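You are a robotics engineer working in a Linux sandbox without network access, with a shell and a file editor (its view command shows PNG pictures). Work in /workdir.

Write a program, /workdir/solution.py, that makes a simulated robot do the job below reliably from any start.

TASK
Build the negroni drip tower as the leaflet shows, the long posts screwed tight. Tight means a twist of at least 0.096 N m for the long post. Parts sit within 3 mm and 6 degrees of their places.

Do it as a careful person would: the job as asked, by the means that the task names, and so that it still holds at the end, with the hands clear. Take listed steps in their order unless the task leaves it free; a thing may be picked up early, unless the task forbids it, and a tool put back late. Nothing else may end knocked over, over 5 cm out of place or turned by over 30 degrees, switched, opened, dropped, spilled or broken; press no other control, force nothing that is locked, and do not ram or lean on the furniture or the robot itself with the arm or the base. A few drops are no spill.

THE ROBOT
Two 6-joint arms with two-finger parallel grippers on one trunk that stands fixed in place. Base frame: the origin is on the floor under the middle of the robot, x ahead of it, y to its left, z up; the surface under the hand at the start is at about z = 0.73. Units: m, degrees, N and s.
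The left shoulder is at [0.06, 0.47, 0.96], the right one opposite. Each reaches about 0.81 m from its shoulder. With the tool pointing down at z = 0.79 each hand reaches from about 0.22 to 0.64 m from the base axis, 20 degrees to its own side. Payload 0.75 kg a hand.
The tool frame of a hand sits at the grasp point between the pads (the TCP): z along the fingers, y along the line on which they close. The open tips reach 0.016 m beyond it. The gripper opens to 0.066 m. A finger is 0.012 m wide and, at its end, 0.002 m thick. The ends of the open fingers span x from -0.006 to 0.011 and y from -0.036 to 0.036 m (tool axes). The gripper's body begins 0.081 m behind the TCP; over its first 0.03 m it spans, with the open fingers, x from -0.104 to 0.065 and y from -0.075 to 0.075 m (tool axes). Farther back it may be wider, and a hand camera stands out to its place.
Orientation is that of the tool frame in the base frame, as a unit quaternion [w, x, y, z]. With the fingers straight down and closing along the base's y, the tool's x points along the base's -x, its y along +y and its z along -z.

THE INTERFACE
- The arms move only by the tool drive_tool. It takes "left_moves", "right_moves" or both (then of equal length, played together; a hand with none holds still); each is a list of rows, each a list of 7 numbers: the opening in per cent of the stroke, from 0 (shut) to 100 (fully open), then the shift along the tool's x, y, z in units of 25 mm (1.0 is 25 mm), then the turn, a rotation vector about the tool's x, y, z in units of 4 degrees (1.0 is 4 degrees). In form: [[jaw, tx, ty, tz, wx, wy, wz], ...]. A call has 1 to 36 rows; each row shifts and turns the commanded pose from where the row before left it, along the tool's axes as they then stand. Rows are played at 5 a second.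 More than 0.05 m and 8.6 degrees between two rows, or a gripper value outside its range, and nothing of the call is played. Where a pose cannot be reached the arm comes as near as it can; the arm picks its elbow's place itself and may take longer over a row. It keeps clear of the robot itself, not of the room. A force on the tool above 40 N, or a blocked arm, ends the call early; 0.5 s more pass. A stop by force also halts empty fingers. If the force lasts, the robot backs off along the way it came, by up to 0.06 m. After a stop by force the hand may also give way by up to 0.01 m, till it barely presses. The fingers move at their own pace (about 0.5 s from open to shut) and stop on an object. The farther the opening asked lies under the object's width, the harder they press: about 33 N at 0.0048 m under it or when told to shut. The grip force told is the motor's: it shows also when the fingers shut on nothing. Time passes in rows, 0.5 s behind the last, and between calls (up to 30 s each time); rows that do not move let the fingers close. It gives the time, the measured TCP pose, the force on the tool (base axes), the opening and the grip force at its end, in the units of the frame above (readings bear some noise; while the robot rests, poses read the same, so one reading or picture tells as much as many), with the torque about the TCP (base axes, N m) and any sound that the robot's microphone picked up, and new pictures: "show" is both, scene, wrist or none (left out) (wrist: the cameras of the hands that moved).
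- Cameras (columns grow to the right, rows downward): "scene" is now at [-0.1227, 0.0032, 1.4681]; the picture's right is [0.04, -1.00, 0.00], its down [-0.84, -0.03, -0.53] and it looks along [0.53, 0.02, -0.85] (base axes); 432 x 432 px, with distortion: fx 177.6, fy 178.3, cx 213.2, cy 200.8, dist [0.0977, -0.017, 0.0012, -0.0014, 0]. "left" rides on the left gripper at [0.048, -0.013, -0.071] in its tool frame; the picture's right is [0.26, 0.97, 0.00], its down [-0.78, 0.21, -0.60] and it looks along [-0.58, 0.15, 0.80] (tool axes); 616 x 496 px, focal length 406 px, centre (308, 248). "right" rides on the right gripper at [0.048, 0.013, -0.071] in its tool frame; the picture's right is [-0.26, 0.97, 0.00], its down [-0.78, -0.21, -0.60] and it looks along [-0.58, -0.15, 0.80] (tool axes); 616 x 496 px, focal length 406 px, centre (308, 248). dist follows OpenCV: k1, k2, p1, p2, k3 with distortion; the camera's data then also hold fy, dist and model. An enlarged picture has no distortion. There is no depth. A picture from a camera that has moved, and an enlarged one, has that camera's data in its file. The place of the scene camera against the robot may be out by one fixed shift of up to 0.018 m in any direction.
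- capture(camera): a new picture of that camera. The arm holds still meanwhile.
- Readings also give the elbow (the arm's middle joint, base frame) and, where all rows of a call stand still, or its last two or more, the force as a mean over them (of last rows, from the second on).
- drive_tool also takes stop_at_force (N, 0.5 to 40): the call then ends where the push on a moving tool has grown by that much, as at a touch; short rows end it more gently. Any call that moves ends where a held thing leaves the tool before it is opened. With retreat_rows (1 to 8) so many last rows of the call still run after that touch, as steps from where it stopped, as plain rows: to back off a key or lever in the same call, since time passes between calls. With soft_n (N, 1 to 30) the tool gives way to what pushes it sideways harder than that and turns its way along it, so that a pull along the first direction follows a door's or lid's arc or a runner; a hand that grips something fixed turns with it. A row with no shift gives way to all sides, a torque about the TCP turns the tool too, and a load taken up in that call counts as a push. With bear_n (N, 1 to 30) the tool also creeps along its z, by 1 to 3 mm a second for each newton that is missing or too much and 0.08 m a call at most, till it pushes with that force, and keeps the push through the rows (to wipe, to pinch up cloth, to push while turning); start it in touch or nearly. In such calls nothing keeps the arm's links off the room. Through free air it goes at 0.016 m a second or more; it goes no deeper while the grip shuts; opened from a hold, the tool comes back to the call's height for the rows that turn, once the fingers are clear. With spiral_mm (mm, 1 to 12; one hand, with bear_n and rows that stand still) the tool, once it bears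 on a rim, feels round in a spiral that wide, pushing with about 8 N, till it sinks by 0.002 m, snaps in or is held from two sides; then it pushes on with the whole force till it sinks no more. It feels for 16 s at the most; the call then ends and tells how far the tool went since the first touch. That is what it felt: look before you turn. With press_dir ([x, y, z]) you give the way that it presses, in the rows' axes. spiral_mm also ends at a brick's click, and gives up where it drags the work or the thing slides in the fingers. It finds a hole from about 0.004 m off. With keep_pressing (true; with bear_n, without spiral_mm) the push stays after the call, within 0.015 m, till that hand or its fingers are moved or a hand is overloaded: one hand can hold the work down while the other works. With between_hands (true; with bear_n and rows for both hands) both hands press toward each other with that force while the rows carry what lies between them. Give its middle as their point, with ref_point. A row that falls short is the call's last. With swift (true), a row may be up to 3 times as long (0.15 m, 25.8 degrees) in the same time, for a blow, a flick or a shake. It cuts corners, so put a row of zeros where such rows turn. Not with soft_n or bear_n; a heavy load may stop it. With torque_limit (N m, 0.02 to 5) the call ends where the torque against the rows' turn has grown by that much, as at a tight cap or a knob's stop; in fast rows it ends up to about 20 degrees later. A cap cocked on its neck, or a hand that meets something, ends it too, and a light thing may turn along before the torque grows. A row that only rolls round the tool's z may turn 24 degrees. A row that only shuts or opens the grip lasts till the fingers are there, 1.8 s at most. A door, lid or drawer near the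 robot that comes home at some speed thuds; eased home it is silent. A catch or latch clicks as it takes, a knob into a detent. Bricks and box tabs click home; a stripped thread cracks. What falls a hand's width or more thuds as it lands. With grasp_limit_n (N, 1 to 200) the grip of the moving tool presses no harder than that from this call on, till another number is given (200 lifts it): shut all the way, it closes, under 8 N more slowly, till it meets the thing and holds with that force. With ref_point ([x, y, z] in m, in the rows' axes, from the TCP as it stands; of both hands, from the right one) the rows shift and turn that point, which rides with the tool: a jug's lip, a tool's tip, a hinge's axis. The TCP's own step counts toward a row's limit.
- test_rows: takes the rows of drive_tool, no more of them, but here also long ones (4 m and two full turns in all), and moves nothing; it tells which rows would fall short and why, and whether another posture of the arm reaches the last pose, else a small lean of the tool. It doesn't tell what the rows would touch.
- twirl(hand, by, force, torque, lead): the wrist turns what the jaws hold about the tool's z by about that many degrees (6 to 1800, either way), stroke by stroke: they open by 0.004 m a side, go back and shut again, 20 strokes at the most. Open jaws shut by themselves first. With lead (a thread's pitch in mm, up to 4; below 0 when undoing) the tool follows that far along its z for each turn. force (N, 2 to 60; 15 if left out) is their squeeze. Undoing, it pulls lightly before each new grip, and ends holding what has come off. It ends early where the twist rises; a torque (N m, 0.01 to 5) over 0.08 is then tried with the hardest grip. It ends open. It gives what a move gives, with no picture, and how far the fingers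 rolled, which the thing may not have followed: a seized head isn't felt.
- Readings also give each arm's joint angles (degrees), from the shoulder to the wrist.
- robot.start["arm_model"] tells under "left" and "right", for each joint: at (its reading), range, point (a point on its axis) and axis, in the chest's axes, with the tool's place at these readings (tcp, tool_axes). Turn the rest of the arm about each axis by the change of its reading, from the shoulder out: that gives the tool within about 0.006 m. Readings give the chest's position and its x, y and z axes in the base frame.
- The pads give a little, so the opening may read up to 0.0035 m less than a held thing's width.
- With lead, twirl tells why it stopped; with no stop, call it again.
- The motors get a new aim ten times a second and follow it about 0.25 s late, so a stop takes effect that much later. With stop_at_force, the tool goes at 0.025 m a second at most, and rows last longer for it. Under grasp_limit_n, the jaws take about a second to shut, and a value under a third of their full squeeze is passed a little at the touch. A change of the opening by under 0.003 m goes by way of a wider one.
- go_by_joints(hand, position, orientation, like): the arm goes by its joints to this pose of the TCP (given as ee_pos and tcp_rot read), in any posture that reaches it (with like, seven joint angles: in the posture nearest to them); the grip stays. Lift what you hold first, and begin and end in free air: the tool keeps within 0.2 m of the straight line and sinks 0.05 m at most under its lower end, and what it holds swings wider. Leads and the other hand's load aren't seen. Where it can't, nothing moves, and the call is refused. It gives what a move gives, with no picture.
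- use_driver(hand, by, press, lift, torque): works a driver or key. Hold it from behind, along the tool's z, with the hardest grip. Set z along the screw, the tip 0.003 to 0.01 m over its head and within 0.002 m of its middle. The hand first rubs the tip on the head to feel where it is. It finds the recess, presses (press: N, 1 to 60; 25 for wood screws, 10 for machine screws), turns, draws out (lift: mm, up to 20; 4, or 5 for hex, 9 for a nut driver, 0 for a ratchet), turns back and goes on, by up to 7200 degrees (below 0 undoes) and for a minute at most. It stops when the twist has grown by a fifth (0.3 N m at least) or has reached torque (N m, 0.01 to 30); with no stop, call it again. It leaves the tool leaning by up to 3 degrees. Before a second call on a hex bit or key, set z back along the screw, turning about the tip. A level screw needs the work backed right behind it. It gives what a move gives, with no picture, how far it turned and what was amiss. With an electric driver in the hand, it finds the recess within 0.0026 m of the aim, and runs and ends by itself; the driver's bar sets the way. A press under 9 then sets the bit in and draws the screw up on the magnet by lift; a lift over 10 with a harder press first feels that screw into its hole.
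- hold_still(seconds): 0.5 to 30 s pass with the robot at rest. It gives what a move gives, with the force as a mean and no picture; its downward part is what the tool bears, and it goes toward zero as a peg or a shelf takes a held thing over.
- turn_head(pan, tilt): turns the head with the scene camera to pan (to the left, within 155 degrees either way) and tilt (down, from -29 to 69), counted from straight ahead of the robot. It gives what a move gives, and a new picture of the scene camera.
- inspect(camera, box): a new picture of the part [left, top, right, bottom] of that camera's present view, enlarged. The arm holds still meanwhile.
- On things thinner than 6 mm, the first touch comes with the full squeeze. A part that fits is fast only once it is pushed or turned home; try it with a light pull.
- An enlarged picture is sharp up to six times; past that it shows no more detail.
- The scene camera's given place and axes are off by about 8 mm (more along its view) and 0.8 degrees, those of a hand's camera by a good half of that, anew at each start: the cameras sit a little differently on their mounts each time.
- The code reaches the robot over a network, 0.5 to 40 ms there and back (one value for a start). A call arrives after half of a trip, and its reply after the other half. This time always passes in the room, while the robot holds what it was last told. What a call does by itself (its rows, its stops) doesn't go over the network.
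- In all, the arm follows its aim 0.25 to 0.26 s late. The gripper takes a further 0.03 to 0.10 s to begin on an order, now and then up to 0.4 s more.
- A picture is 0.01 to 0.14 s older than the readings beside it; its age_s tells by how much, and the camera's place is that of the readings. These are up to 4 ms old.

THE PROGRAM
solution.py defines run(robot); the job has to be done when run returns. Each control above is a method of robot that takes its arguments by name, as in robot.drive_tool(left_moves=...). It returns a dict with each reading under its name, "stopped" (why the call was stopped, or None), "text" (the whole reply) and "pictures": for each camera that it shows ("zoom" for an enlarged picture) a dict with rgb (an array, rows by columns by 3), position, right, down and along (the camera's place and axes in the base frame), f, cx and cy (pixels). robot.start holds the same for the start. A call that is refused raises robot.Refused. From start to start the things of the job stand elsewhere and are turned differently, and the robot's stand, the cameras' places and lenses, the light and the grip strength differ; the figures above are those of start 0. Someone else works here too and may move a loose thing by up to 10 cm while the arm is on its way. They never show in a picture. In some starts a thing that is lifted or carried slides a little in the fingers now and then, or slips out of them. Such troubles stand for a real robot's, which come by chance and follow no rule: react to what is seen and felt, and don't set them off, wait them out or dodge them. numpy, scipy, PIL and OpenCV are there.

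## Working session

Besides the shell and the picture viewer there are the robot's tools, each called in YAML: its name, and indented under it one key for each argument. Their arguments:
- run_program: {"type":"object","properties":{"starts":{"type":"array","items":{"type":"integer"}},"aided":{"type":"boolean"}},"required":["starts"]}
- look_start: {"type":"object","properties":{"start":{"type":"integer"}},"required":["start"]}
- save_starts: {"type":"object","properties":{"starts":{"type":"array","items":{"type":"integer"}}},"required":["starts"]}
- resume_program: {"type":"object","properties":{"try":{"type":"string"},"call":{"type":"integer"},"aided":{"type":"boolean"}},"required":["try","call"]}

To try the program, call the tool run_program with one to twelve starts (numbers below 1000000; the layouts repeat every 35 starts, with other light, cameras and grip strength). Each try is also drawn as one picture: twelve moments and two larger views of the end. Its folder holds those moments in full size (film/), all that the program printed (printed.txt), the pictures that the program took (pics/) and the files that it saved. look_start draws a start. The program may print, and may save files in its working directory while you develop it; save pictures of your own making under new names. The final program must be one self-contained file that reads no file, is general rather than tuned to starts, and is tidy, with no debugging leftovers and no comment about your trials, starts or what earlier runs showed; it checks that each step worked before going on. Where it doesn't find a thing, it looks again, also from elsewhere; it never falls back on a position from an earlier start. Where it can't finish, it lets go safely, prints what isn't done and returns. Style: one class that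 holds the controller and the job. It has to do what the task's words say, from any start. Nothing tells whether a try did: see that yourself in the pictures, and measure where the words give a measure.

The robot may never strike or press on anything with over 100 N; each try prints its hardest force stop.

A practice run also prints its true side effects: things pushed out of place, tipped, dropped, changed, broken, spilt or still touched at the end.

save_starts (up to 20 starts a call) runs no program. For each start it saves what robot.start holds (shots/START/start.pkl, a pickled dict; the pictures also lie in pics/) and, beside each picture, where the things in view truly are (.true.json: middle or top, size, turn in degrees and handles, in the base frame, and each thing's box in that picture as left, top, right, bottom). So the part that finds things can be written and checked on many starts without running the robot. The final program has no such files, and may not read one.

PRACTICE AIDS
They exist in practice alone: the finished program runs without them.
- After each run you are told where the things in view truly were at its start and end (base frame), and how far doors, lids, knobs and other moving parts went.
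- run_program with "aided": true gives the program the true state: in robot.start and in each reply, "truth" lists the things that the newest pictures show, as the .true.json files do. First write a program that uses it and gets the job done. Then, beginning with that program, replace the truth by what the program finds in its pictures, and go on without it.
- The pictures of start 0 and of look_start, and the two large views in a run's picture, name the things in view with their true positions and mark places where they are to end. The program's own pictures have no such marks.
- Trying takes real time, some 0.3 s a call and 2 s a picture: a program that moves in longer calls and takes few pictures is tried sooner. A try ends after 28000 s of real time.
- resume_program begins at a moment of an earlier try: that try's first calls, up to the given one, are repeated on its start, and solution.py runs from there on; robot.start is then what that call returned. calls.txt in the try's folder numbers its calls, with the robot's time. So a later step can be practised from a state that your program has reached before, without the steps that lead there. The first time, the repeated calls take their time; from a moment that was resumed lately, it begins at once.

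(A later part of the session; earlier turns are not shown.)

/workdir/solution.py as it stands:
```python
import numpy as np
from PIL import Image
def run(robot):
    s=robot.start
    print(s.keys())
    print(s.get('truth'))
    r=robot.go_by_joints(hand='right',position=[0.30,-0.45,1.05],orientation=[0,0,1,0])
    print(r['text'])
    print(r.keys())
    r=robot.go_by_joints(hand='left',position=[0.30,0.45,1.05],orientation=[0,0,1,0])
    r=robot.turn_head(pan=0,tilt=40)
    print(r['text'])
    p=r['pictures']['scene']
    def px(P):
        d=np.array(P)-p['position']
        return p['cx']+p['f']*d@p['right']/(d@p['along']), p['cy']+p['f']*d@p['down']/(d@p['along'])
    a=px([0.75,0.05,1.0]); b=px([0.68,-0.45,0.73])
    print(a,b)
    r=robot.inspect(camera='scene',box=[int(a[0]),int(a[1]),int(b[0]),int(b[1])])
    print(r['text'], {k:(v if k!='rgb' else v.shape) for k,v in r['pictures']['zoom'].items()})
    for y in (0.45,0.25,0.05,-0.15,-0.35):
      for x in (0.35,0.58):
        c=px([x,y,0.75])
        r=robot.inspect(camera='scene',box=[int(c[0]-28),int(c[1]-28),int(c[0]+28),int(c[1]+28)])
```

View /tmp/a.png

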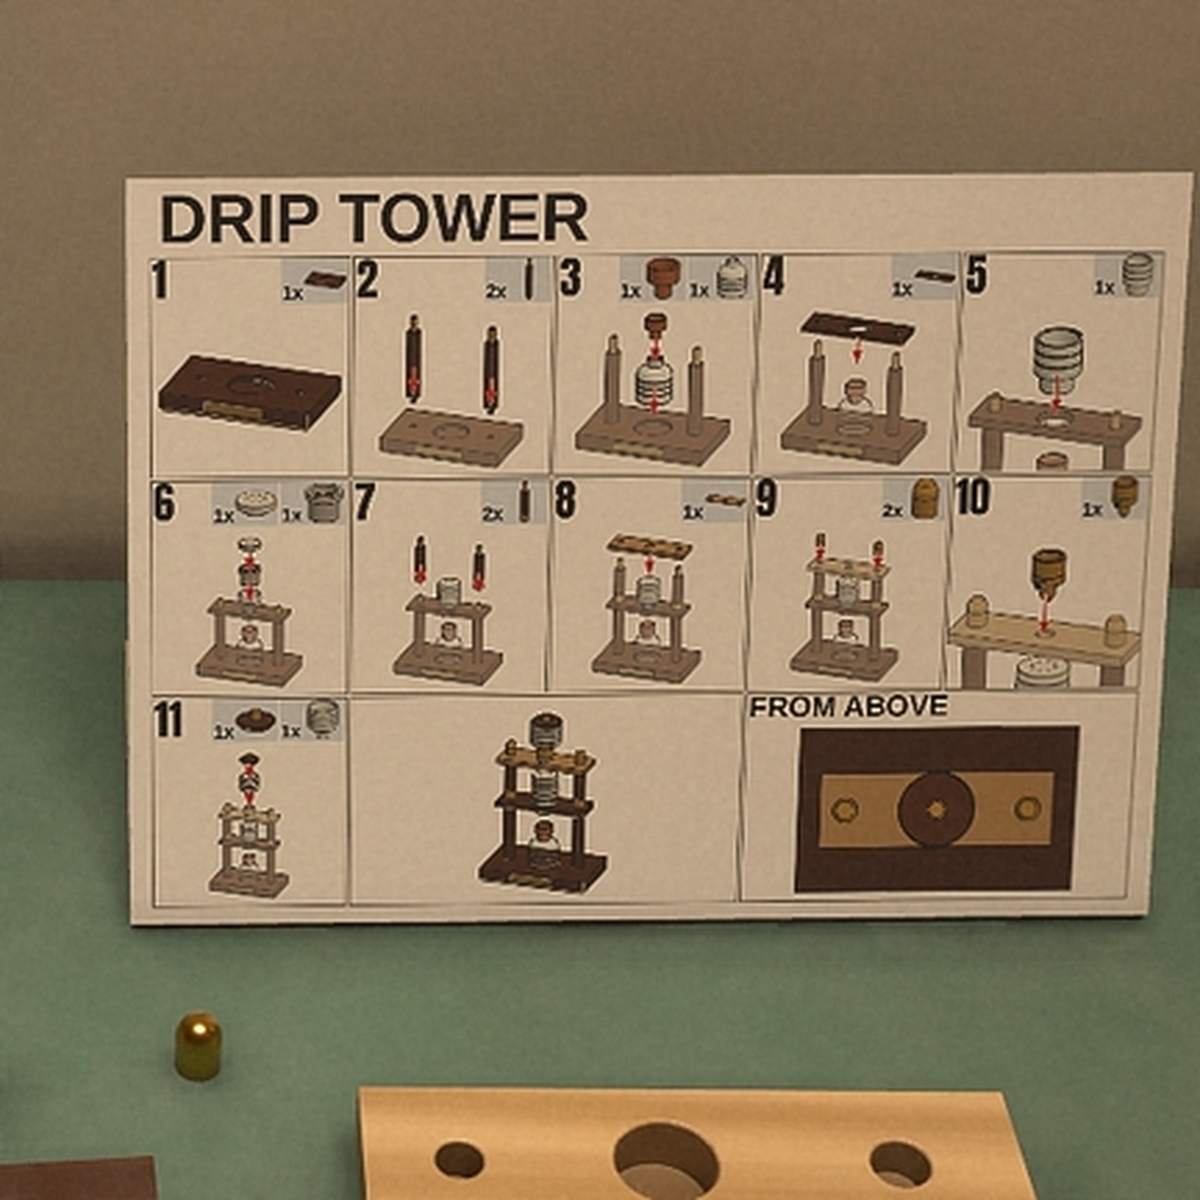

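View /tmp/b.png

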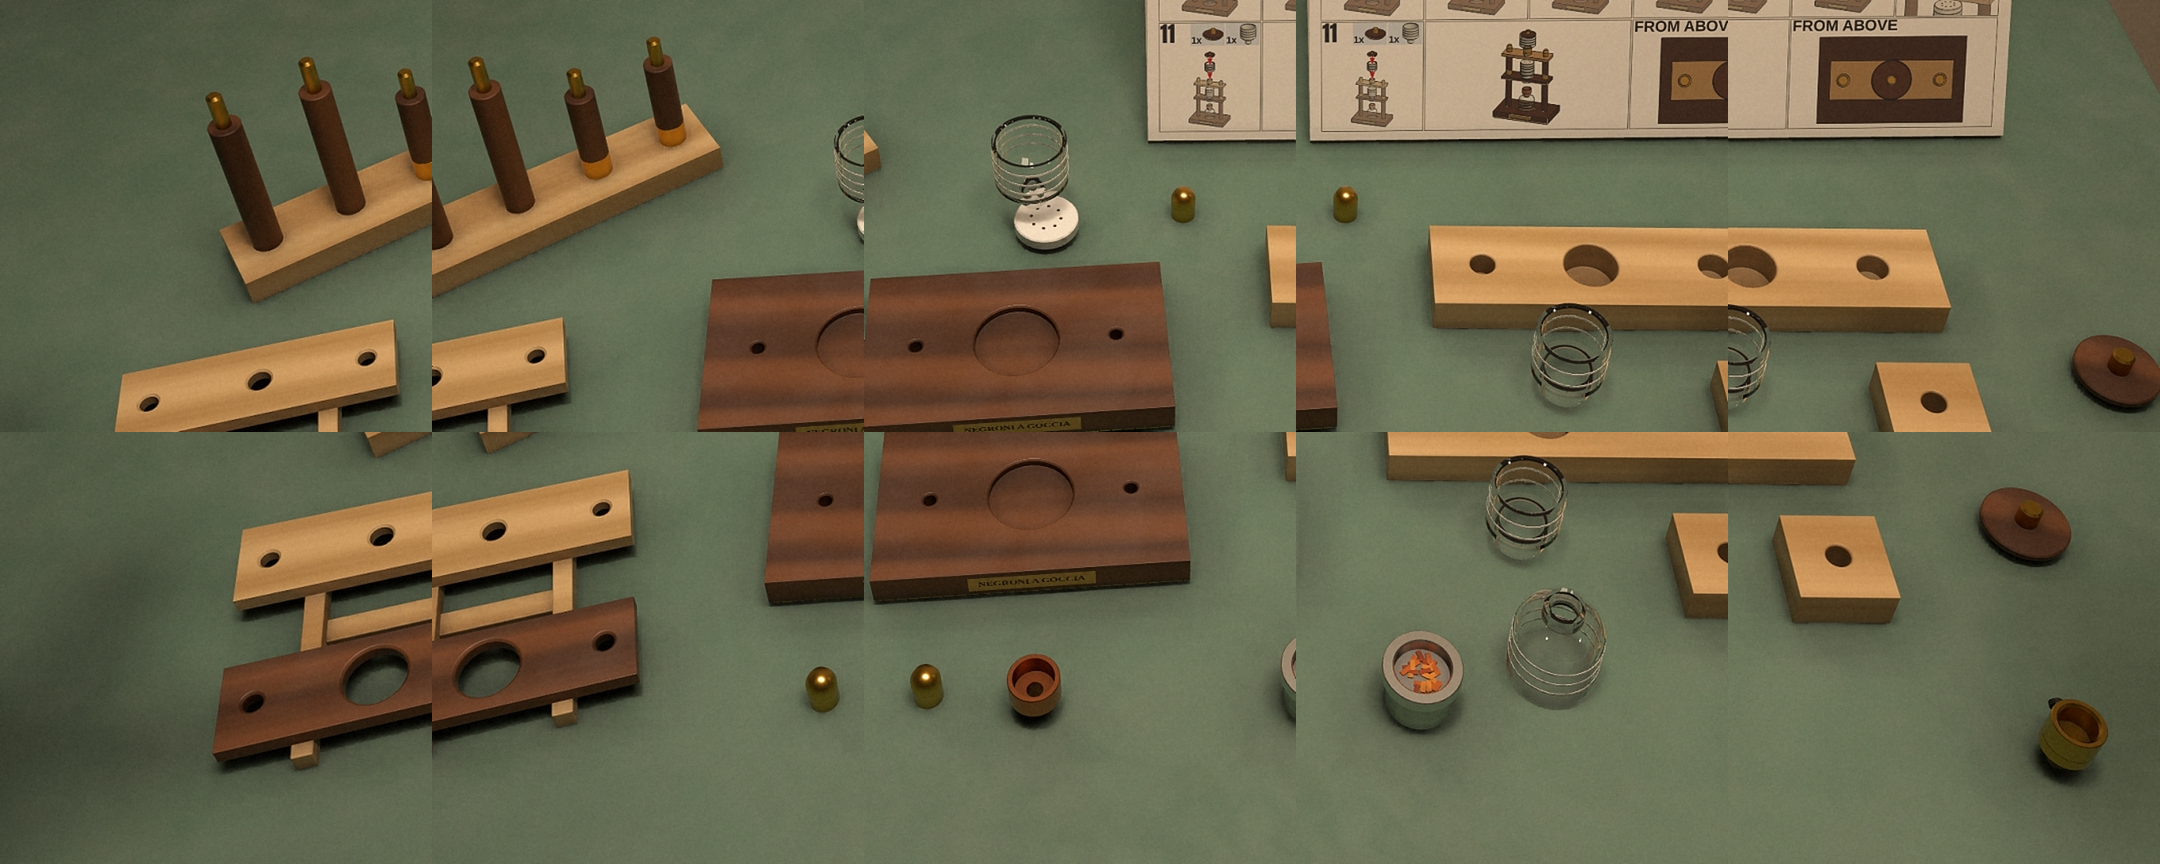

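```bash
cd /workdir; cat > /tmp/lay.py <<'EOF'
import json,glob,pickle
import numpy as np
ab={'tower base':'base','short post':'sp','finial':'fin','dark shelf':'dark','pale shelf':'pale','flask':'flask','copper funnel':'fun','infusion chamber':'cham','peel basket':'bask','drip spreader':'spr','drip valve':'valve','reservoir':'res','reservoir lid':'lid','long post':'lp'}
for s in range(20):
    T={}
    for c in ('scene','left','right'):
        for t in json.load(open(f'shots/{s}/pics/000_{c}.true.json'))['things']:
            T[(t['name'],tuple(t['centre']))]=t
    d=pickle.load(open(f'shots/{s}/start.pkl','rb'))
    print(s, len(T), d['chest position'], '; '.join(f"{ab.get(t['name'],t['name'])} {t['centre'][0]:.2f},{t['centre'][1]:.2f}"+(f" y{t['yaw']:.0f}" if t['name'] in('tower base','dark shelf','drip valve') else '')+(f" Z{t['foot_top_z']}" if (t['foot_top_z'][0]>0.731 and 'post' not in t['name'] and 'shelf' not in t['name']) else '')+(f" T{t['tilt']}" if t['tilt'] else '') for t in sorted(T.values(),key=lambda t:t['name']) if t['name']!='pale shelf'))
EOF
python3 /tmp/lay.py
```

```text
0 16 [0.0001, 0.0, 0.9601] fun 0.34,0.09; dark 0.35,0.35 y-74; spr 0.59,0.09; valve 0.32,-0.38 y86; fin 0.61,-0.01; flask 0.36,-0.16; cham 0.46,-0.15; lp 0.56,0.41; lp 0.60,0.36; bask 0.34,-0.08; res 0.61,0.10 Z[0.745, 0.806]; lid 0.47,-0.41; sp 0.63,0.31; sp 0.67,0.26; base 0.47,0.10 y-85
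1 16 [-0.0001, 0.0001, 0.9601] fun 0.42,-0.42; dark 0.35,0.29 y-50; spr 0.30,-0.18; valve 0.29,-0.09 y163; fin 0.47,-0.09; flask 0.38,-0.11; cham 0.61,0.10; lp 0.63,0.38; lp 0.64,0.32; bask 0.33,-0.02; res 0.63,-0.16 T90; lid 0.34,-0.29; sp 0.64,0.26; sp 0.65,0.20; base 0.47,0.07 y-89
2 16 [-0.0, 0.0001, 0.96] fun 0.34,-0.25; dark 0.35,0.18 y-97; spr 0.44,-0.39; valve 0.54,-0.58 y5; fin 0.34,-0.20; fin 0.63,0.04; flask 0.60,-0.17; cham 0.44,-0.28; lp 0.54,0.30; bask 0.33,0.02; res 0.44,-0.37 Z[0.745, 0.806]; lid 0.33,-0.34; sp 0.56,0.18; sp 0.57,0.12; base 0.46,-0.10 y-82
3 16 [0.0, -0.0, 0.96] fun 0.62,-0.23; dark 0.29,0.31 y-82; spr 0.41,-0.42; valve 0.56,-0.44 y-175; fin 0.35,0.06; fin 0.40,-0.13; flask 0.33,-0.10; cham 0.47,-0.21; lp 0.63,0.41; bask 0.33,0.13; res 0.52,-0.11 Z[0.74, 0.805] T4; lid 0.35,-0.23; sp 0.58,0.30; sp 0.55,0.25; base 0.52,0.06 y31
4 16 [0.0002, 0.0, 0.9599] fun 0.51,-0.01; dark 0.29,0.17 y-99; spr 0.55,-0.59; valve 0.33,-0.43 y87; fin 0.39,-0.28; flask 0.40,-0.39; cham 0.28,-0.04; lp 0.48,0.27; lp 0.48,0.21; bask 0.28,-0.24; res 0.53,-0.19; lid 0.36,-0.62; sp 0.49,0.15; sp 0.49,0.09; base 0.42,-0.10 y-90
5 16 [-0.0, 0.0002, 0.9602] fun 0.53,-0.09; dark 0.41,0.34 y-84; spr 0.60,-0.41; valve 0.42,-0.26 y74; flask 0.34,-0.04; cham 0.29,-0.34; lp 0.66,0.34; lp 0.66,0.28; bask 0.30,-0.13; res 0.41,-0.14; lid 0.44,-0.42; shelf rest 0.46,0.35; sp 0.67,0.22; sp 0.67,0.16; base 0.47,0.05 y-89
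6 16 [0.0, -0.0001, 0.96] fun 0.48,-0.20; dark 0.42,0.37 y-58; spr 0.40,-0.18; valve 0.54,-0.40 y-16; fin 0.33,0.08; fin 0.38,0.09; flask 0.64,0.11; cham 0.45,-0.10; lp 0.68,0.36; bask 0.40,-0.36; res 0.64,0.01; lid 0.37,-0.00; sp 0.69,0.24; sp 0.69,0.18; base 0.53,0.11 y-89
7 16 [0.0, 0.0002, 0.96] fun 0.38,0.09; dark 0.41,0.35 y-85; spr 0.33,-0.19; valve 0.30,0.12 y-144; fin 0.53,-0.01; fin 0.34,-0.09; flask 0.31,-0.29; cham 0.45,-0.18; lp 0.60,0.46; bask 0.40,-0.39; res 0.56,-0.39 T90; lid 0.46,-0.00; sp 0.62,0.34; sp 0.64,0.28; base 0.55,0.13 y178
8 16 [0.0001, 0.0, 0.9598] fun 0.62,-0.36; dark 0.46,0.33 y-102; spr 0.33,-0.24; valve 0.62,-0.24 y-61; fin 0.30,-0.13; fin 0.56,0.15; flask 0.42,-0.11; cham 0.42,-0.20; lp 0.65,0.39; bask 0.65,0.06; res 0.26,-0.28 T90; lid 0.30,-0.38; sp 0.68,0.27; sp 0.69,0.21; base 0.36,0.07 y117
9 16 [0.0, 0.0001, 0.9598] fun 0.54,-0.07; dark 0.35,0.23 y-89; spr 0.34,-0.50; valve 0.34,-0.40 y124 T61; fin 0.27,-0.07; fin 0.23,-0.07; flask 0.38,-0.17; cham 0.39,-0.28; lp 0.55,0.33; bask 0.28,-0.18; res 0.58,-0.38 T54; lid 0.24,-0.43; sp 0.59,0.21; sp 0.61,0.16; base 0.38,0.01 y-82
10 16 [0.0001, 0.0001, 0.9598] fun 0.59,-0.02; dark 0.38,0.24 y-60; spr 0.43,-0.22; valve 0.28,-0.28 y-118; fin 0.38,-0.04; fin 0.29,-0.03; flask 0.36,-0.14; cham 0.56,-0.28 Z[0.737, 0.794]; lp 0.59,0.35; bask 0.41,-0.48; res 0.46,-0.27; lid 0.30,-0.36; sp 0.63,0.23; sp 0.65,0.18; base 0.48,-0.02 y-87
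11 16 [0.0, -0.0001, 0.96] fun 0.31,0.01; dark 0.40,0.36 y-98; spr 0.35,-0.01; valve 0.34,-0.42 y-167; fin 0.38,-0.24; fin 0.44,-0.13; flask 0.32,0.09; cham 0.30,-0.36; lp 0.59,0.41; bask 0.36,-0.12; res 0.56,-0.39 Z[0.74, 0.806] T4; lid 0.29,-0.28; sp 0.62,0.29; sp 0.63,0.23; base 0.53,0.06 y56
12 16 [0.0002, 0.0, 0.9599] fun 0.31,-0.06; dark 0.37,0.29 y-96; spr 0.32,-0.26; valve 0.45,-0.27 y-101; fin 0.35,0.06; fin 0.30,-0.01; flask 0.41,-0.20; cham 0.63,-0.24; lp 0.61,0.31; bask 0.45,0.14; res 0.45,-0.47; lid 0.34,-0.34; sp 0.60,0.19; sp 0.59,0.13; base 0.52,-0.08 y-175
13 16 [-0.0, -0.0, 0.96] fun 0.53,-0.10; dark 0.42,0.27 y-76; spr 0.29,-0.17; valve 0.44,-0.05 y39; fin 0.36,-0.02; fin 0.47,-0.21; flask 0.41,-0.13; cham 0.65,-0.40; lp 0.63,0.38; bask 0.35,-0.40; res 0.31,-0.30; lid 0.28,-0.04; sp 0.68,0.27; sp 0.70,0.21; base 0.52,0.08 y7
14 16 [-0.0002, -0.0002, 0.96] fun 0.60,0.08; dark 0.36,0.42 y-118; spr 0.28,-0.09; valve 0.40,-0.36 y-123; fin 0.39,0.03; fin 0.37,-0.01; flask 0.40,-0.15; cham 0.46,-0.01; lp 0.68,0.38; bask 0.30,-0.23; res 0.60,-0.29 T90; lid 0.28,-0.00; sp 0.61,0.28; sp 0.58,0.23; base 0.34,0.12 y-179
15 16 [0.0001, 0.0, 0.9599] fun 0.55,-0.35; dark 0.24,0.25 y-87; spr 0.27,-0.12; valve 0.28,-0.39 y-120; fin 0.54,-0.06; fin 0.28,0.09; flask 0.61,-0.02; cham 0.55,-0.14; lp 0.49,0.38; bask 0.34,-0.20; res 0.42,-0.45 T53; lid 0.26,-0.29; sp 0.54,0.27; sp 0.56,0.21; base 0.39,0.03 y-94
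16 16 [-0.0002, -0.0001, 0.9601] fun 0.61,-0.17; dark 0.33,0.38 y-108; spr 0.38,-0.22; valve 0.32,-0.40 y-155; fin 0.36,0.04; fin 0.44,0.21; flask 0.39,-0.12; cham 0.45,-0.22; lp 0.63,0.37; bask 0.29,-0.21; res 0.60,-0.34 T54; lid 0.48,-0.42; sp 0.69,0.27; sp 0.72,0.21; base 0.50,0.03 y-24
17 16 [-0.0001, -0.0001, 0.9599] fun 0.60,-0.38; dark 0.34,0.30 y-78; spr 0.30,-0.25; valve 0.29,-0.36 y-80; fin 0.43,-0.16; fin 0.42,-0.07; flask 0.28,0.11; cham 0.56,-0.21 Z[0.737, 0.794]; lp 0.65,0.33; bask 0.61,0.04; res 0.33,-0.18; lid 0.48,-0.44; sp 0.64,0.21; sp 0.64,0.15; base 0.49,0.06 y-91
18 16 [0.0001, -0.0001, 0.9601] fun 0.51,-0.41; dark 0.37,0.32 y-99; spr 0.43,0.01; valve 0.34,-0.30 y159; fin 0.53,-0.05; fin 0.30,-0.01; flask 0.43,-0.47; cham 0.60,-0.26; lp 0.60,0.42; bask 0.41,-0.23; res 0.58,-0.39; lid 0.34,-0.39; sp 0.59,0.30; sp 0.58,0.24; base 0.62,0.09 y0
19 16 [-0.0, 0.0001, 0.96] fun 0.35,-0.37; dark 0.36,0.25 y-91; spr 0.29,-0.21; valve 0.49,-0.46 y35; fin 0.35,0.02; fin 0.31,0.00; flask 0.34,0.10; cham 0.44,-0.30; lp 0.69,0.31; bask 0.33,-0.09; res 0.64,-0.39 T90; lid 0.45,-0.19; sp 0.65,0.20; sp 0.62,0.15; base 0.52,-0.02 y148
```

```bash
cd /workdir; python3 -c "
from PIL import Image, ImageDraw
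import pickle, numpy as np
W=Image.new('RGB',(500*4,300*5))
for s in range(20):
    d=pickle.load(open(f'shots/{s}/start.pkl','rb')); p=d['pictures']['scene']
    v=np.array([0.47,-0.05,0.75])-p['position']; u=p['cx']+p['f']*v@p['right']/(v@p['along']); w=p['cy']+p['f']*v@p['down']/(v@p['along'])
    im=Image.fromarray(p['rgb']).crop((u-125,w-85,u+125,w+65)).resize((500,300),Image.LANCZOS)
    ImageDraw.Draw(im).text((3,3),str(s)+' f%.0f'%p['f']+str(d['head pan, tilt']))
    W.paste(im,((s%4)*500,(s//4)*300))
W.save('/tmp/b.png')
"
```

```text
(no output)
```

View /tmp/b.png

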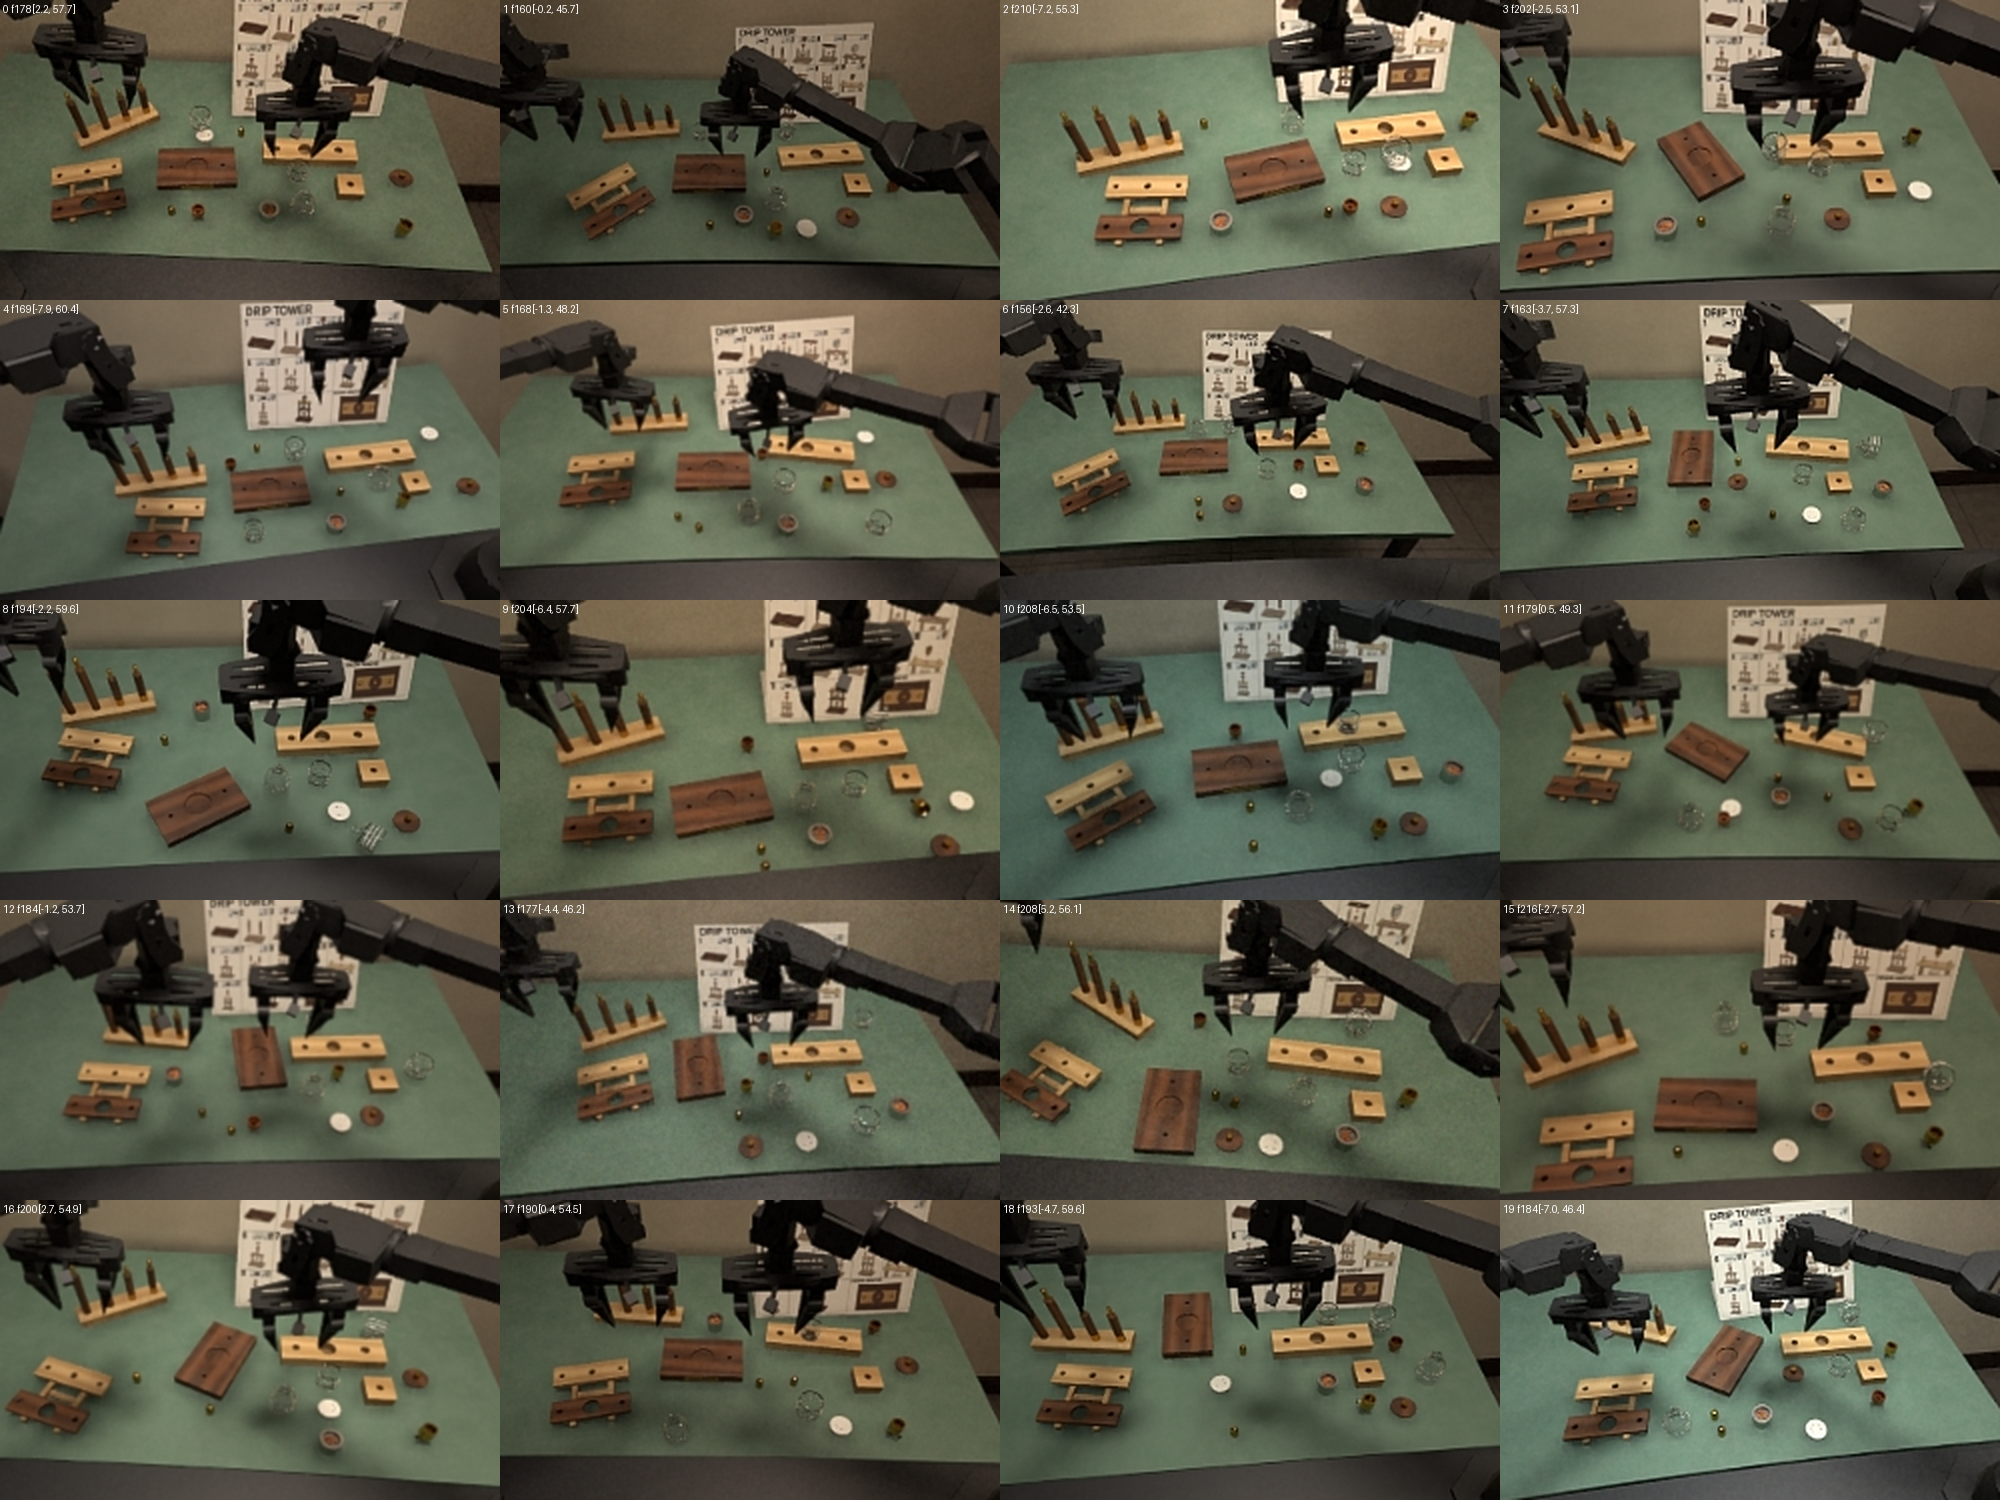

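```bash
mkdir -p /workdir/dev; cd /workdir; cat > dev/pnp0.py <<'EOF'
import json,pickle,numpy as np
from scipy.spatial.transform import Rotation as Ro
from scipy.optimize import least_squares
np.set_printoptions(precision=1,suppress=True,linewidth=200)
def corners(t):
    c=np.array(t['centre']);s=np.array(t['size'])/2
    R=Ro.from_euler('z',t['yaw'],degrees=True).as_matrix()
    if t['name'] in('tower base','dark shelf','pale shelf'):
        return c+np.array([[a,b,d] for a in(-1,1) for b in (-1,1) for d in(-1,1)])*s@R.T
    a=np.linspace(0,6.283,24)
    return np.concatenate([c+np.c_[s[0]*np.cos(a),s[0]*np.sin(a),0*a+z*s[2]] for z in(-1,1)])
for s in range(20):
    d=pickle.load(open(f'shots/{s}/start.pkl','rb'))
    for cam in('left','right'):
        p=d['pictures'][cam]; T=[t for t in json.load(open(f'shots/{s}/pics/000_{cam}.true.json'))['things'] if 'box' in t and t['tilt']==0]
        T=[t for t in T if t['box'][0]>2 and t['box'][1]>2 and t['box'][2]<613 and t['box'][3]<493]
        if len(T)<4: continue
        R0=np.array([p['right'],p['down'],p['along']]).T
        def res(x):
            R=Ro.from_rotvec(x[:3]).as_matrix()@R0; o=[]
            for t in T:
                v=(corners(t)-p['position']-x[3:])@R; u=v[:,:2]/v[:,2:]*p['f']+[p['cx'],p['cy']]
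                b=np.array(t['box']); o+=list((u.min(0)+u.max(0))/2-(b[:2]+b[2:])/2)
            return np.array(o)
        r=least_squares(res,np.zeros(6),loss='soft_l1',x_scale=0.01)
        tcp=np.array(d[cam+'_ee_pos']); dt=p['position']+r.x[3:]+Ro.from_rotvec(r.x[:3]).apply(tcp-p['position'])-tcp
        print(s,cam,len(T),'rot',np.degrees(r.x[:3]),'cam',r.x[3:]*1e3,'tcp',dt*1e3,'rms %.1f'%np.sqrt(np.mean(r.fun**2)),np.array(d[cam+'_joint angles']))
EOF
python3 dev/pnp0.py
```

```text
0 left 7 rot [ 1.3 -5.3 -2. ] cam [-18.6  14.7 -21.6] tcp [-11.7  14.5 -16.6] rms 2.5 [40.2  5.7  0.  82.9  0.  92.3 40. ]
0 right 5 rot [-1.  -1.4  5. ] cam [-11.3 -19.8 -12.8] tcp [ -8.6 -16.8 -11.4] rms 6.6 [53.4 23.6  0.  74.7  0.  82.7 53.1]
1 left 5 rot [-1.8 -7.7 -5.9] cam [-39.3  24.8 -68. ] tcp [-29.1  17.1 -61.1] rms 0.3 [ 26.5  -9.1   0.  103.8  -0.1  86.1  26.3]
1 right 5 rot [ 4.5  4.9 -0.3] cam [ 17.4 -23.7  12. ] tcp [ 11.2 -18.3   7.4] rms 2.9 [ 57.8  46.1   0.   33.9   0.  101.1  57.6]
2 right 8 rot [-3.8 -7.  -0.4] cam [-27.1  11.6 -17.8] tcp [-19.2   6.8 -10.6] rms 2.5 [50.6  8.8  0.  78.9  0.1 93.1 50.3]
3 right 9 rot [2.1 0.3 3.2] cam [-1.4 -8.1  6.3] tcp [-1.2 -2.9  5.6] rms 5.4 [60.7 17.6  0.  64.6  0.  98.7 60.4]
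4 left 5 rot [-2.4 -4.7  0.3] cam [-27.6  -6.4  -8. ] tcp [-21.9  -9.1  -4.5] rms 1.2 [50.9 11.3  0.  84.4  0.  85.2 50.7]
4 right 6 rot [ 0.4 -8.5 -3.8] cam [-35.7   3.9 -12.7] tcp [-26.8   0.9  -5. ] rms 3.4 [40.4  6.4  0.  80.5  0.  94.1 40.2]
5 left 6 rot [3.6 5.1 0.1] cam [ 30.3 -19.1  23.5] tcp [ 23.8 -14.4  20.5] rms 6.9 [33.3 17.5  0.  83.8 -0.1 79.8 33.1]
6 left 5 rot [-2.2  5.   1.2] cam [17.  16.6 24.8] tcp [10.2 14.7 20.5] rms 0.8 [31.7  5.4  0.  82.2  0.1 93.1 31.6]
6 right 11 rot [ 0.6 -1.9  7.7] cam [ 10.5 -19.7 -14.5] tcp [ 14.2 -12.3 -13. ] rms 9.1 [60.7 17.   0.  64.7  0.1 99.2 60.6]
7 left 5 rot [-0.9 -3.3  2.2] cam [-17.8  18.9 -13.4] tcp [-14.3  19.7 -10.8] rms 0.4 [30.7 -5.3  0.  97.5  0.1 88.6 30.5]
7 right 7 rot [ 6.3 -0.4  6.4] cam [ -5.9 -49.3   1.5] tcp [ -4.5 -36.3   0.9] rms 3.4 [ 62.5  30.2   0.   45.2   0.1 105.5  62.2]
8 left 5 rot [-1.2 -6.4 -3.1] cam [-38.6  20.2 -47.1] tcp [-30.4  16.  -41.6] rms 0.5 [27.7  6.3  0.  87.3  0.1 87.3 27.6]
8 right 7 rot [-1.3 -3.6 -0.6] cam [-0.1  5.8  2.2] tcp [4.1 3.7 5.6] rms 2.6 [60.8 17.4  0.  69.   0.2 94.6 60.6]
9 left 5 rot [ 1.  -6.7 -3.6] cam [-26.5  11.  -11.8] tcp [-17.8   8.9  -5.5] rms 0.5 [50.2  6.6  0.  82.2  0.  92.1 50. ]
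10 left 4 rot [-1.7 -6.9 -1.6] cam [-30.9  25.5 -27.7] tcp [-22.3  22.1 -21.7] rms 0.6 [42.5 14.7  0.  82.4  0.  83.8 42.3]
10 right 4 rot [ 6.   1.  -2.5] cam [ -7.5 -37.6  -4.4] tcp [ -9.3 -32.3  -6.4] rms 2.9 [45.  23.9  0.  73.9 -0.1 83.1 44.7]
11 left 6 rot [-14.3   7.6  -2. ] cam [29.6 97.6 67.8] tcp [19.8 77.4 61.5] rms 8.7 [51.  11.6  0.  79.3 -0.1 90.2 50.8]
12 left 8 rot [ 2.4 -3.4 -1. ] cam [-2.6 -6.7  0.5] tcp [ 1.8 -4.6  4. ] rms 7.1 [60.5 15.8  0.  66.3  0.  98.9 60.2]
12 right 5 rot [7.3 3.2 0.2] cam [ 10.5 -14.4  20.2] tcp [ 6.5 -5.1 16.6] rms 4.2 [52.5 19.1  0.  69.   0.  92.8 52.3]
13 left 4 rot [-1.  -4.8  1.7] cam [-18.3  -5.1 -14.8] tcp [-12.8  -4.9 -10.8] rms 0.4 [22.1  9.3  0.  83.5  0.  88.  22. ]
13 right 5 rot [-5.9  4.8 -2.9] cam [40.1 19.8  6.4] tcp [33.3 10.2  4.5] rms 1.9 [54.  25.8  0.  62.2  0.  93.  53.7]
14 right 5 rot [-3.2  3.6  3.8] cam [13.1  3.7 20.4] tcp [ 9.6  2.9 18.3] rms 2.6 [56.8 40.2  0.  42.3  0.1 98.5 56.5]
15 right 5 rot [ 4.9  3.6 -0.7] cam [-2.   1.3 18.1] tcp [-6.7  7.  14.4] rms 3.0 [52.1 17.4  0.  80.8 -0.1 82.7 51.9]
16 left 5 rot [-2.   2.1 -2.3] cam [11.1 34.5 13.9] tcp [ 8.8 30.1 11.8] rms 0.5 [39.7  3.5  0.  89.7  0.  87.6 39.5]
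16 right 5 rot [-6.4 -2.9  4.4] cam [ -3.    6.5 -17.6] tcp [  1.6   2.7 -13.3] rms 3.7 [52.9 20.7  0.  75.6  0.2 84.8 52.5]
17 left 7 rot [-3.3 -2.9  2.5] cam [-12.2  19.7  -6.5] tcp [-9.1 17.7 -4.8] rms 2.7 [50.8 10.2  0.  80.6  0.  90.1 50.6]
17 right 8 rot [-2.  -0.2  0.1] cam [11.2 11.5  7.7] tcp [11.4  9.2  8.4] rms 1.7 [61.4 22.3  0.  58.8  0.1 99.9 61.1]
18 left 7 rot [-0.8 -0.2  1.6] cam [ 0.3 -1.1 -2. ] tcp [ 0.2 -0.8 -2. ] rms 3.5 [39.6  3.2  0.  86.5  0.  91.3 39.4]
18 right 6 rot [ 0.8 -1.2 -2.7] cam [ -1.8 -12.9   2.9] tcp [ -1.1 -14.2   3.7] rms 6.8 [53.4 23.1  0.  65.8  0.  92.  53.1]
```

```bash
cd /workdir; cat > dev/kin.py <<'EOF'
import numpy as np, time, pickle
from scipy.spatial.transform import Rotation as Ro
def rot(axis, a):
    c,s=np.cos(a),np.sin(a)
    if axis==0: return np.array([[1,0,0],[0,c,-s],[0,s,c]])
    if axis==1: return np.array([[c,0,s],[0,1,0],[-s,0,c]])
    return np.array([[c,-s,0],[s,c,0],[0,0,1]])
def pose(R,p):
    T=np.eye(4);T[:3,:3]=R;T[:3,3]=p;return T
SG={'left':-1,'right':1}
def fk(hand,q):
    """q: six joint angles in radians."""
    s=SG[hand]
    R=rot(2,s*q[0])@rot(1,q[1]); p=np.array([0.06,-s*0.47,0.96])+R@[0.06,0,0.3]
    R=R@rot(1,q[2]); p=p+R@[0,0,0.3]
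    R=R@rot(2,s*q[3])@rot(1,q[4])@rot(2,s*q[5])
    return pose(R,p+R@[0,0,0.1997])
LO=np.radians([-175,-104,2,-175,-105,-175]);HI=np.radians([175,70,178,175,126,175])
def ik(hand,T):
    s=SG[hand]; w=T[:3,3]-0.1997*T[:3,2]-[0.06,-s*0.47,0.96]
    az=np.arctan2(w[1],w[0]); r=np.hypot(w[0],w[1]); d=np.linalg.norm(w); a=np.hypot(.06,.3); b=.3
    c=(d*d-a*a-b*b)/(2*a*b)
    if abs(c)>1: return None
    e=np.arccos(c); o=np.arctan2(.06,.3)
    q1=np.arctan2(r,w[2])-np.arctan2(b*np.sin(e),a+b*np.cos(e))-o; q2=e+o
    M=(rot(2,az)@rot(1,q1+q2)).T@T[:3,:3]
    q4=np.arccos(np.clip(M[2,2],-1,1)); q3=np.arctan2(M[1,2],M[0,2]); q5=np.arctan2(M[2,1],-M[2,0])
    q=np.array([s*az,q1,q2,s*q3,q4,s*q5])
    return q if np.all(q>LO) and np.all(q<HI) else None
def q6(r,hand): return np.radians(np.delete(r[hand+'_joint angles'],2))
def read(r,hand):
    w,x,y,z=r[hand+'_tcp_rot']; return pose(Ro.from_quat([x,y,z,w]).as_matrix(),r[hand+'_ee_pos'])
def quat(T):
    x,y,z,w=Ro.from_matrix(T[:3,:3]).as_quat(); return [float(w),float(x),float(y),float(z)]
def tool(p,az,tilt,roll):
    """az: lean azimuth (deg), tilt from straight down toward az, roll about tool z."""
    return pose(rot(2,np.radians(az))@rot(1,np.pi-np.radians(tilt))@rot(2,np.radians(roll)),p)
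def rows(A,B,jaw,step=0.03,ang=7.0):
    rv=Ro.from_matrix(A[:3,:3].T@B[:3,:3]).as_rotvec(); d=B[:3,3]-A[:3,3]
    n=int(max(1,np.ceil(np.linalg.norm(d)/step),np.ceil(np.degrees(np.linalg.norm(rv))/ang)))
    out=[];R=A[:3,:3]
    for i in range(n):
        out.append([float(jaw)]+list(map(float,R.T@d/n/0.025))+list(map(float,np.degrees(rv)/n/4)))
        R=R@Ro.from_rotvec(rv/n).as_matrix()
    return out
def err(A,B):
    return np.r_[(B[:3,3]-A[:3,3])*1e3,np.degrees(Ro.from_matrix(B[:3,:3]@A[:3,:3].T).as_rotvec())]
np.set_printoptions(precision=2,suppress=True,linewidth=200)
EOF
python3 -c "
import sys; sys.path.insert(0,'dev')
from kin import *
for s in range(3):
  d=pickle.load(open(f'shots/{s}/start.pkl','rb'))
  for h in SG: print(err(fk(h,q6(d,h)),read(d,h)), np.degrees(ik(h,read(d,h))-q6(d,h)))
"
cat > dev/e1.py <<'EOF'
def run(robot):
    r=robot.start; log=[]
    t0=time.time()
    for h in SG:
        r=robot.go_by_joints(hand=h,position=[0.30,-SG[h]*0.45,1.05],orientation=[0,0,1,0])
    h='left'; C=tool([0.30,0.45,1.05],0,0,0)
    for i in range(3):
        r=robot.drive_tool(left_moves=[[100,0,0,0,0,0,0]]*2); print('zero',err(C,read(r,h)),r['left_force'],r['time_s'],time.time()-t0)
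    print(r['text'])
    for d in ([0.1,0,0],[0,-0.1,0],[0,0,-0.05],[0.001,0,0],[0.001,0,0],[0.001,0,0],[-0.001,0,0],[-0.001,0,0],[-0.001,0,0],[-0.001,0,0],[0,0.001,0],[0,0.001,0],[0,0.001,0],[0,0.001,0],[0,0,0.001],[0,0,0.001],[0,0,0.001],[0,0,0.001],[-0.1,0.1,0.05]):
        N=C.copy();N[:3,3]+=d
        r=robot.drive_tool(left_moves=rows(C,N,100));C=N; print(d,err(C,read(r,h)),r['left_force'],r['time_s'],'%.1f'%(time.time()-t0))
    rng=np.random.default_rng(0)
    for h in SG:
        n=0
        while n<36:
            s=SG[h]; p=np.array([rng.uniform(0.22,0.6),-s*rng.uniform(-0.05,0.35),rng.uniform(0.86,1.05)])
            if p[1]>0.12 and p[0]>0.38: p[2]=max(p[2],0.96)
            az=np.degrees(np.arctan2(p[1]+s*0.47,p[0]-0.06))
            T=tool(p,az+rng.uniform(-50,50),rng.uniform(-10,40),rng.uniform(-170,170))
            q=ik(h,T)
            if q is None or q[2]<0.45 or abs(q[3])>1.2: continue
            cam=p+T[:3,:3]@[0.048,0.013*s,-0.071]; al=T[:3,:3]@[-0.58,-0.15*s,0.8]
            v=np.array([0.473,0.101,0.756])-cam
            if v@al/np.linalg.norm(v)<0.9 or (h=='right' and p[0]>0.5 and p[1]<0.02): continue
            n+=1
            cur=read(r,h); 
            U=T.copy();U[2,3]=max(T[2,3],0.98)
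            try:
                if cur[2,3]<0.97:
                    V=cur.copy();V[2,3]=0.98; r=robot.drive_tool(**{h+'_moves':rows(cur,V,100)})
                r=robot.go_by_joints(hand=h,position=list(U[:3,3]),orientation=quat(U),like=list(np.insert(np.degrees(q),2,0)))
                r=robot.drive_tool(**{h+'_moves':rows(U,T,100)+[[100,0,0,0,0,0,0]]*2},show='wrist')
            except robot.Refused as e:
                print('refused',e); continue
            print(h,n,err(T,read(r,h)),r['stopped'],np.degrees(q6(r,h)-q),'%.1f'%(time.time()-t0))
            log.append((h,T,r))
        cur=read(r,h);V=cur.copy();V[2,3]=1.02; r=robot.drive_tool(**{h+'_moves':rows(cur,V,100)})
        r=robot.go_by_joints(hand=h,position=[0.30,-SG[h]*0.45,1.05],orientation=[0,0,1,0])
    pickle.dump(log,open('log.pkl','wb'))
EOF
cat dev/kin.py dev/e1.py > solution.py
```

```text
[-0.33  0.22  0.09 -0.01 -0.    0.09] [ 0.   -0.08  0.09  0.01 -0.01  0.09]
[-0.21 -0.09  0.19  0.11 -0.02  0.04] [-0.01 -0.12  0.16  0.05 -0.14 -0.06]
[ 0.    0.32  0.25  0.01 -0.1   0.09] [-0.02 -0.08  0.04 -0.06 -0.04  0.08]
[-0.45  0.02  0.18  0.01 -0.13  0.03] [ 0.08 -0.22  0.38 -0.1  -0.24  0.03]
[ 0.03 -0.52 -0.39  0.02 -0.13  0.07] [ 0.04 -0.1   0.2   0.06 -0.22  0.09]
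[-0.29 -0.38  0.05 -0.02 -0.01  0.04] [ 0.01 -0.09  0.12 -0.02 -0.02 -0.03]
```

run_program:
  starts: [0]

```text
start 0: the program ran to its end; ended at 309 s after 213 calls; force stops 0; side effects: none; picture: runs/004_start0/film.png
truly, at the start (base frame, m): tower base middle [0.473, 0.101, 0.743], turned -85.0 degrees; short post middle [0.631, 0.309, 0.801], turned -54.0 degrees; short post middle [0.666, 0.26, 0.801], turned -54.0 degrees; finial middle [0.61, -0.011, 0.743], turned -127.0 degrees; dark shelf middle [0.347, 0.346, 0.749], turned -74.0 degrees; pale shelf middle [0.443, 0.374, 0.749], turned -74.0 degrees; flask middle [0.365, -0.161, 0.763], turned -113.0 degrees; copper funnel middle [0.337, 0.087, 0.746], turned 45.0 degrees; infusion chamber middle [0.458, -0.154, 0.758], turned -106.0 degrees; peel basket middle [0.343, -0.08, 0.748], turned 8.0 degrees; drip spreader middle [0.593, 0.09, 0.738], turned -141.0 degrees; drip valve middle [0.317, -0.379, 0.751], turned 86.0 degrees; reservoir middle [0.61, 0.1, 0.775], turned -167.0 degrees; reservoir lid middle [0.469, -0.413, 0.743], turned 72.0 degrees; long post middle [0.562, 0.406, 0.815], turned 126.0 degrees; long post middle [0.597, 0.358, 0.815], turned 126.0 degrees
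truly, at the end (base frame, m): tower base middle [0.473, 0.101, 0.743], turned -85.0 degrees; short post middle [0.631, 0.309, 0.801], turned -54.0 degrees; short post middle [0.666, 0.26, 0.801], turned -54.0 degrees; finial middle [0.61, -0.011, 0.743], turned -127.0 degrees; dark shelf middle [0.347, 0.346, 0.749], turned -74.0 degrees; pale shelf middle [0.443, 0.374, 0.749], turned -74.0 degrees; flask middle [0.365, -0.161, 0.763], turned -113.0 degrees; copper funnel middle [0.337, 0.087, 0.746], turned 45.0 degrees; infusion chamber middle [0.458, -0.154, 0.758], turned -106.0 degrees; peel basket middle [0.343, -0.08, 0.748], turned 8.0 degrees; drip spreader middle [0.593, 0.09, 0.738], turned -141.0 degrees; drip valve middle [0.317, -0.379, 0.751], turned 86.0 degrees; reservoir middle [0.61, 0.1, 0.775], turned -167.0 degrees; reservoir lid middle [0.469, -0.413, 0.743], turned 72.0 degrees; long post middle [0.562, 0.406, 0.815], turned 126.0 degrees; long post middle [0.597, 0.358, 0.815], turned 126.0 degrees
4  1.11 -9.08 -0.65  1.29 -0.08] None [ 0.25  1.29 -0.02 -0.4  -0.1   0.46] 102.0
right 12 [-1.07 -2.99 -8.18 -1.19  0.78  0.12] None [-0.19  0.44  0.65  0.44  0.02 -0.49] 104.0
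right 13 [-1.47 -1.29 -3.04 -0.58  0.3  -0.23] None [ 0.13  0.35  0.02 -0.47  0.28  0.46] 105.9
right 14 [ 0.39 -2.22 -4.67 -0.5   0.35 -0.26] None [-0.06  0.33  0.08 -0.32  0.17  0.29] 108.2
right 15 [-1.27 -1.12 -1.2  -0.45  0.32  0.06] None [ 0.02  0.2  -0.13 -0.39  0.32  0.32] 110.7
right 16 [ -2.87  -1.91 -16.35  -0.97   2.32   0.09] None [-0.11  1.46  0.87 -0.17  0.18 -0.13] 112.6
right 17 [ 0.38 -2.15 -1.27 -0.58  0.13  0.  ] None [-0.16  0.23 -0.   -0.19  0.36 -0.11] 114.2
right 18 [-1.88 -0.24 -1.48 -0.63  0.26  0.5 ] None [ 0.12  0.12 -0.16 -0.97  0.61  0.49] 116.4
right 19 [ 1.62  0.24 -7.51 -0.61  0.61 -0.35] None [-0.15  1.16 -0.07 -0.1  -0.08  0.46] 118.4
right 20 [-1.92 -0.17 -4.3  -0.67  0.52  0.14] None [ 0.25  0.41  0.04 -0.46  0.25  0.51] 119.9
right 21 [ 0.7   0.93 -5.09 -0.6   0.43 -0.2 ] None [-0.13  0.91 -0.07  0.16 -0.03  0.03] 121.5
right 22 [-2.28 -0.45 -3.77 -0.52  0.47  0.36] None [ 0.18  0.34  0.16 -0.37  0.26  0.02] 122.9
right 23 [-1.28 -3.78 -4.87 -0.45  0.44 -0.35] None [-0.07  0.06  0.66  0.15  0.03  0.07] 124.7
right 24 [ 0.6   0.4  -3.62 -0.81  0.39  0.27] None [ 0.37  0.69 -0.13 -0.71 -0.16  0.29] 126.9
right 25 [-0.22 -2.42 -2.99 -0.32  0.3  -0.21] None [-0.1   0.16  0.2   0.16  0.1   0.01] 128.4
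right 26 [-1.96 -1.55 -0.44 -0.18  0.27  0.1 ] None [-0.01 -0.31  0.15 -0.14  0.54 -0.04] 130.4
right 27 [ -0.12  -2.45 -10.07  -1.     0.53   0.14] None [-0.1   0.59  0.61 -0.22 -0.   -0.29] 132.4
right 28 [-1.03 -0.06 -8.79 -0.68  0.44  0.31] None [-0.01  0.42  1.03  0.11 -0.58 -0.23] 133.8
right 29 [-0.33 -1.92 -0.75 -0.33  0.31 -0.11] None [-0.13 -0.05 -0.02  0.39  0.29 -0.41] 135.9
right 30 [-0.59 -0.4  -4.91 -0.65  0.31  0.03] None [ 0.07  0.6  -0.41  0.01  0.62 -0.01] 138.1
right 31 [  2.27   1.55 -14.99  -0.87   1.33   0.1 ] None [ 0.08  1.83  0.   -0.13 -0.27 -0.09] 140.3
right 32 [ 0.71 -0.5  -3.44 -0.23  0.34 -0.05] None [-0.24  0.64 -0.23  0.21  0.15 -0.24] 142.0
right 33 [-0.06 -2.66 -1.72 -0.46  0.25 -0.06] None [-0.21 -0.03  0.08 -0.05  0.44 -0.08] 144.0
right 34 [-1.84 -1.01  0.22 -0.09  0.14 -0.14] None [ 0.14 -0.38 -0.02 -0.15  0.57  0.27] 146.2
right 35 [ 1.82 -2.63 -5.67 -0.85  0.35 -0.37] None [-0.26  0.77 -0.53 -0.35  0.6   0.3 ] 148.8
right 36 [-1.32 -1.05 -1.55 -0.42  0.23  0.04] None [ 0.12  0.22  0.05 -0.45  0.28  0.4 ] 151.2
```

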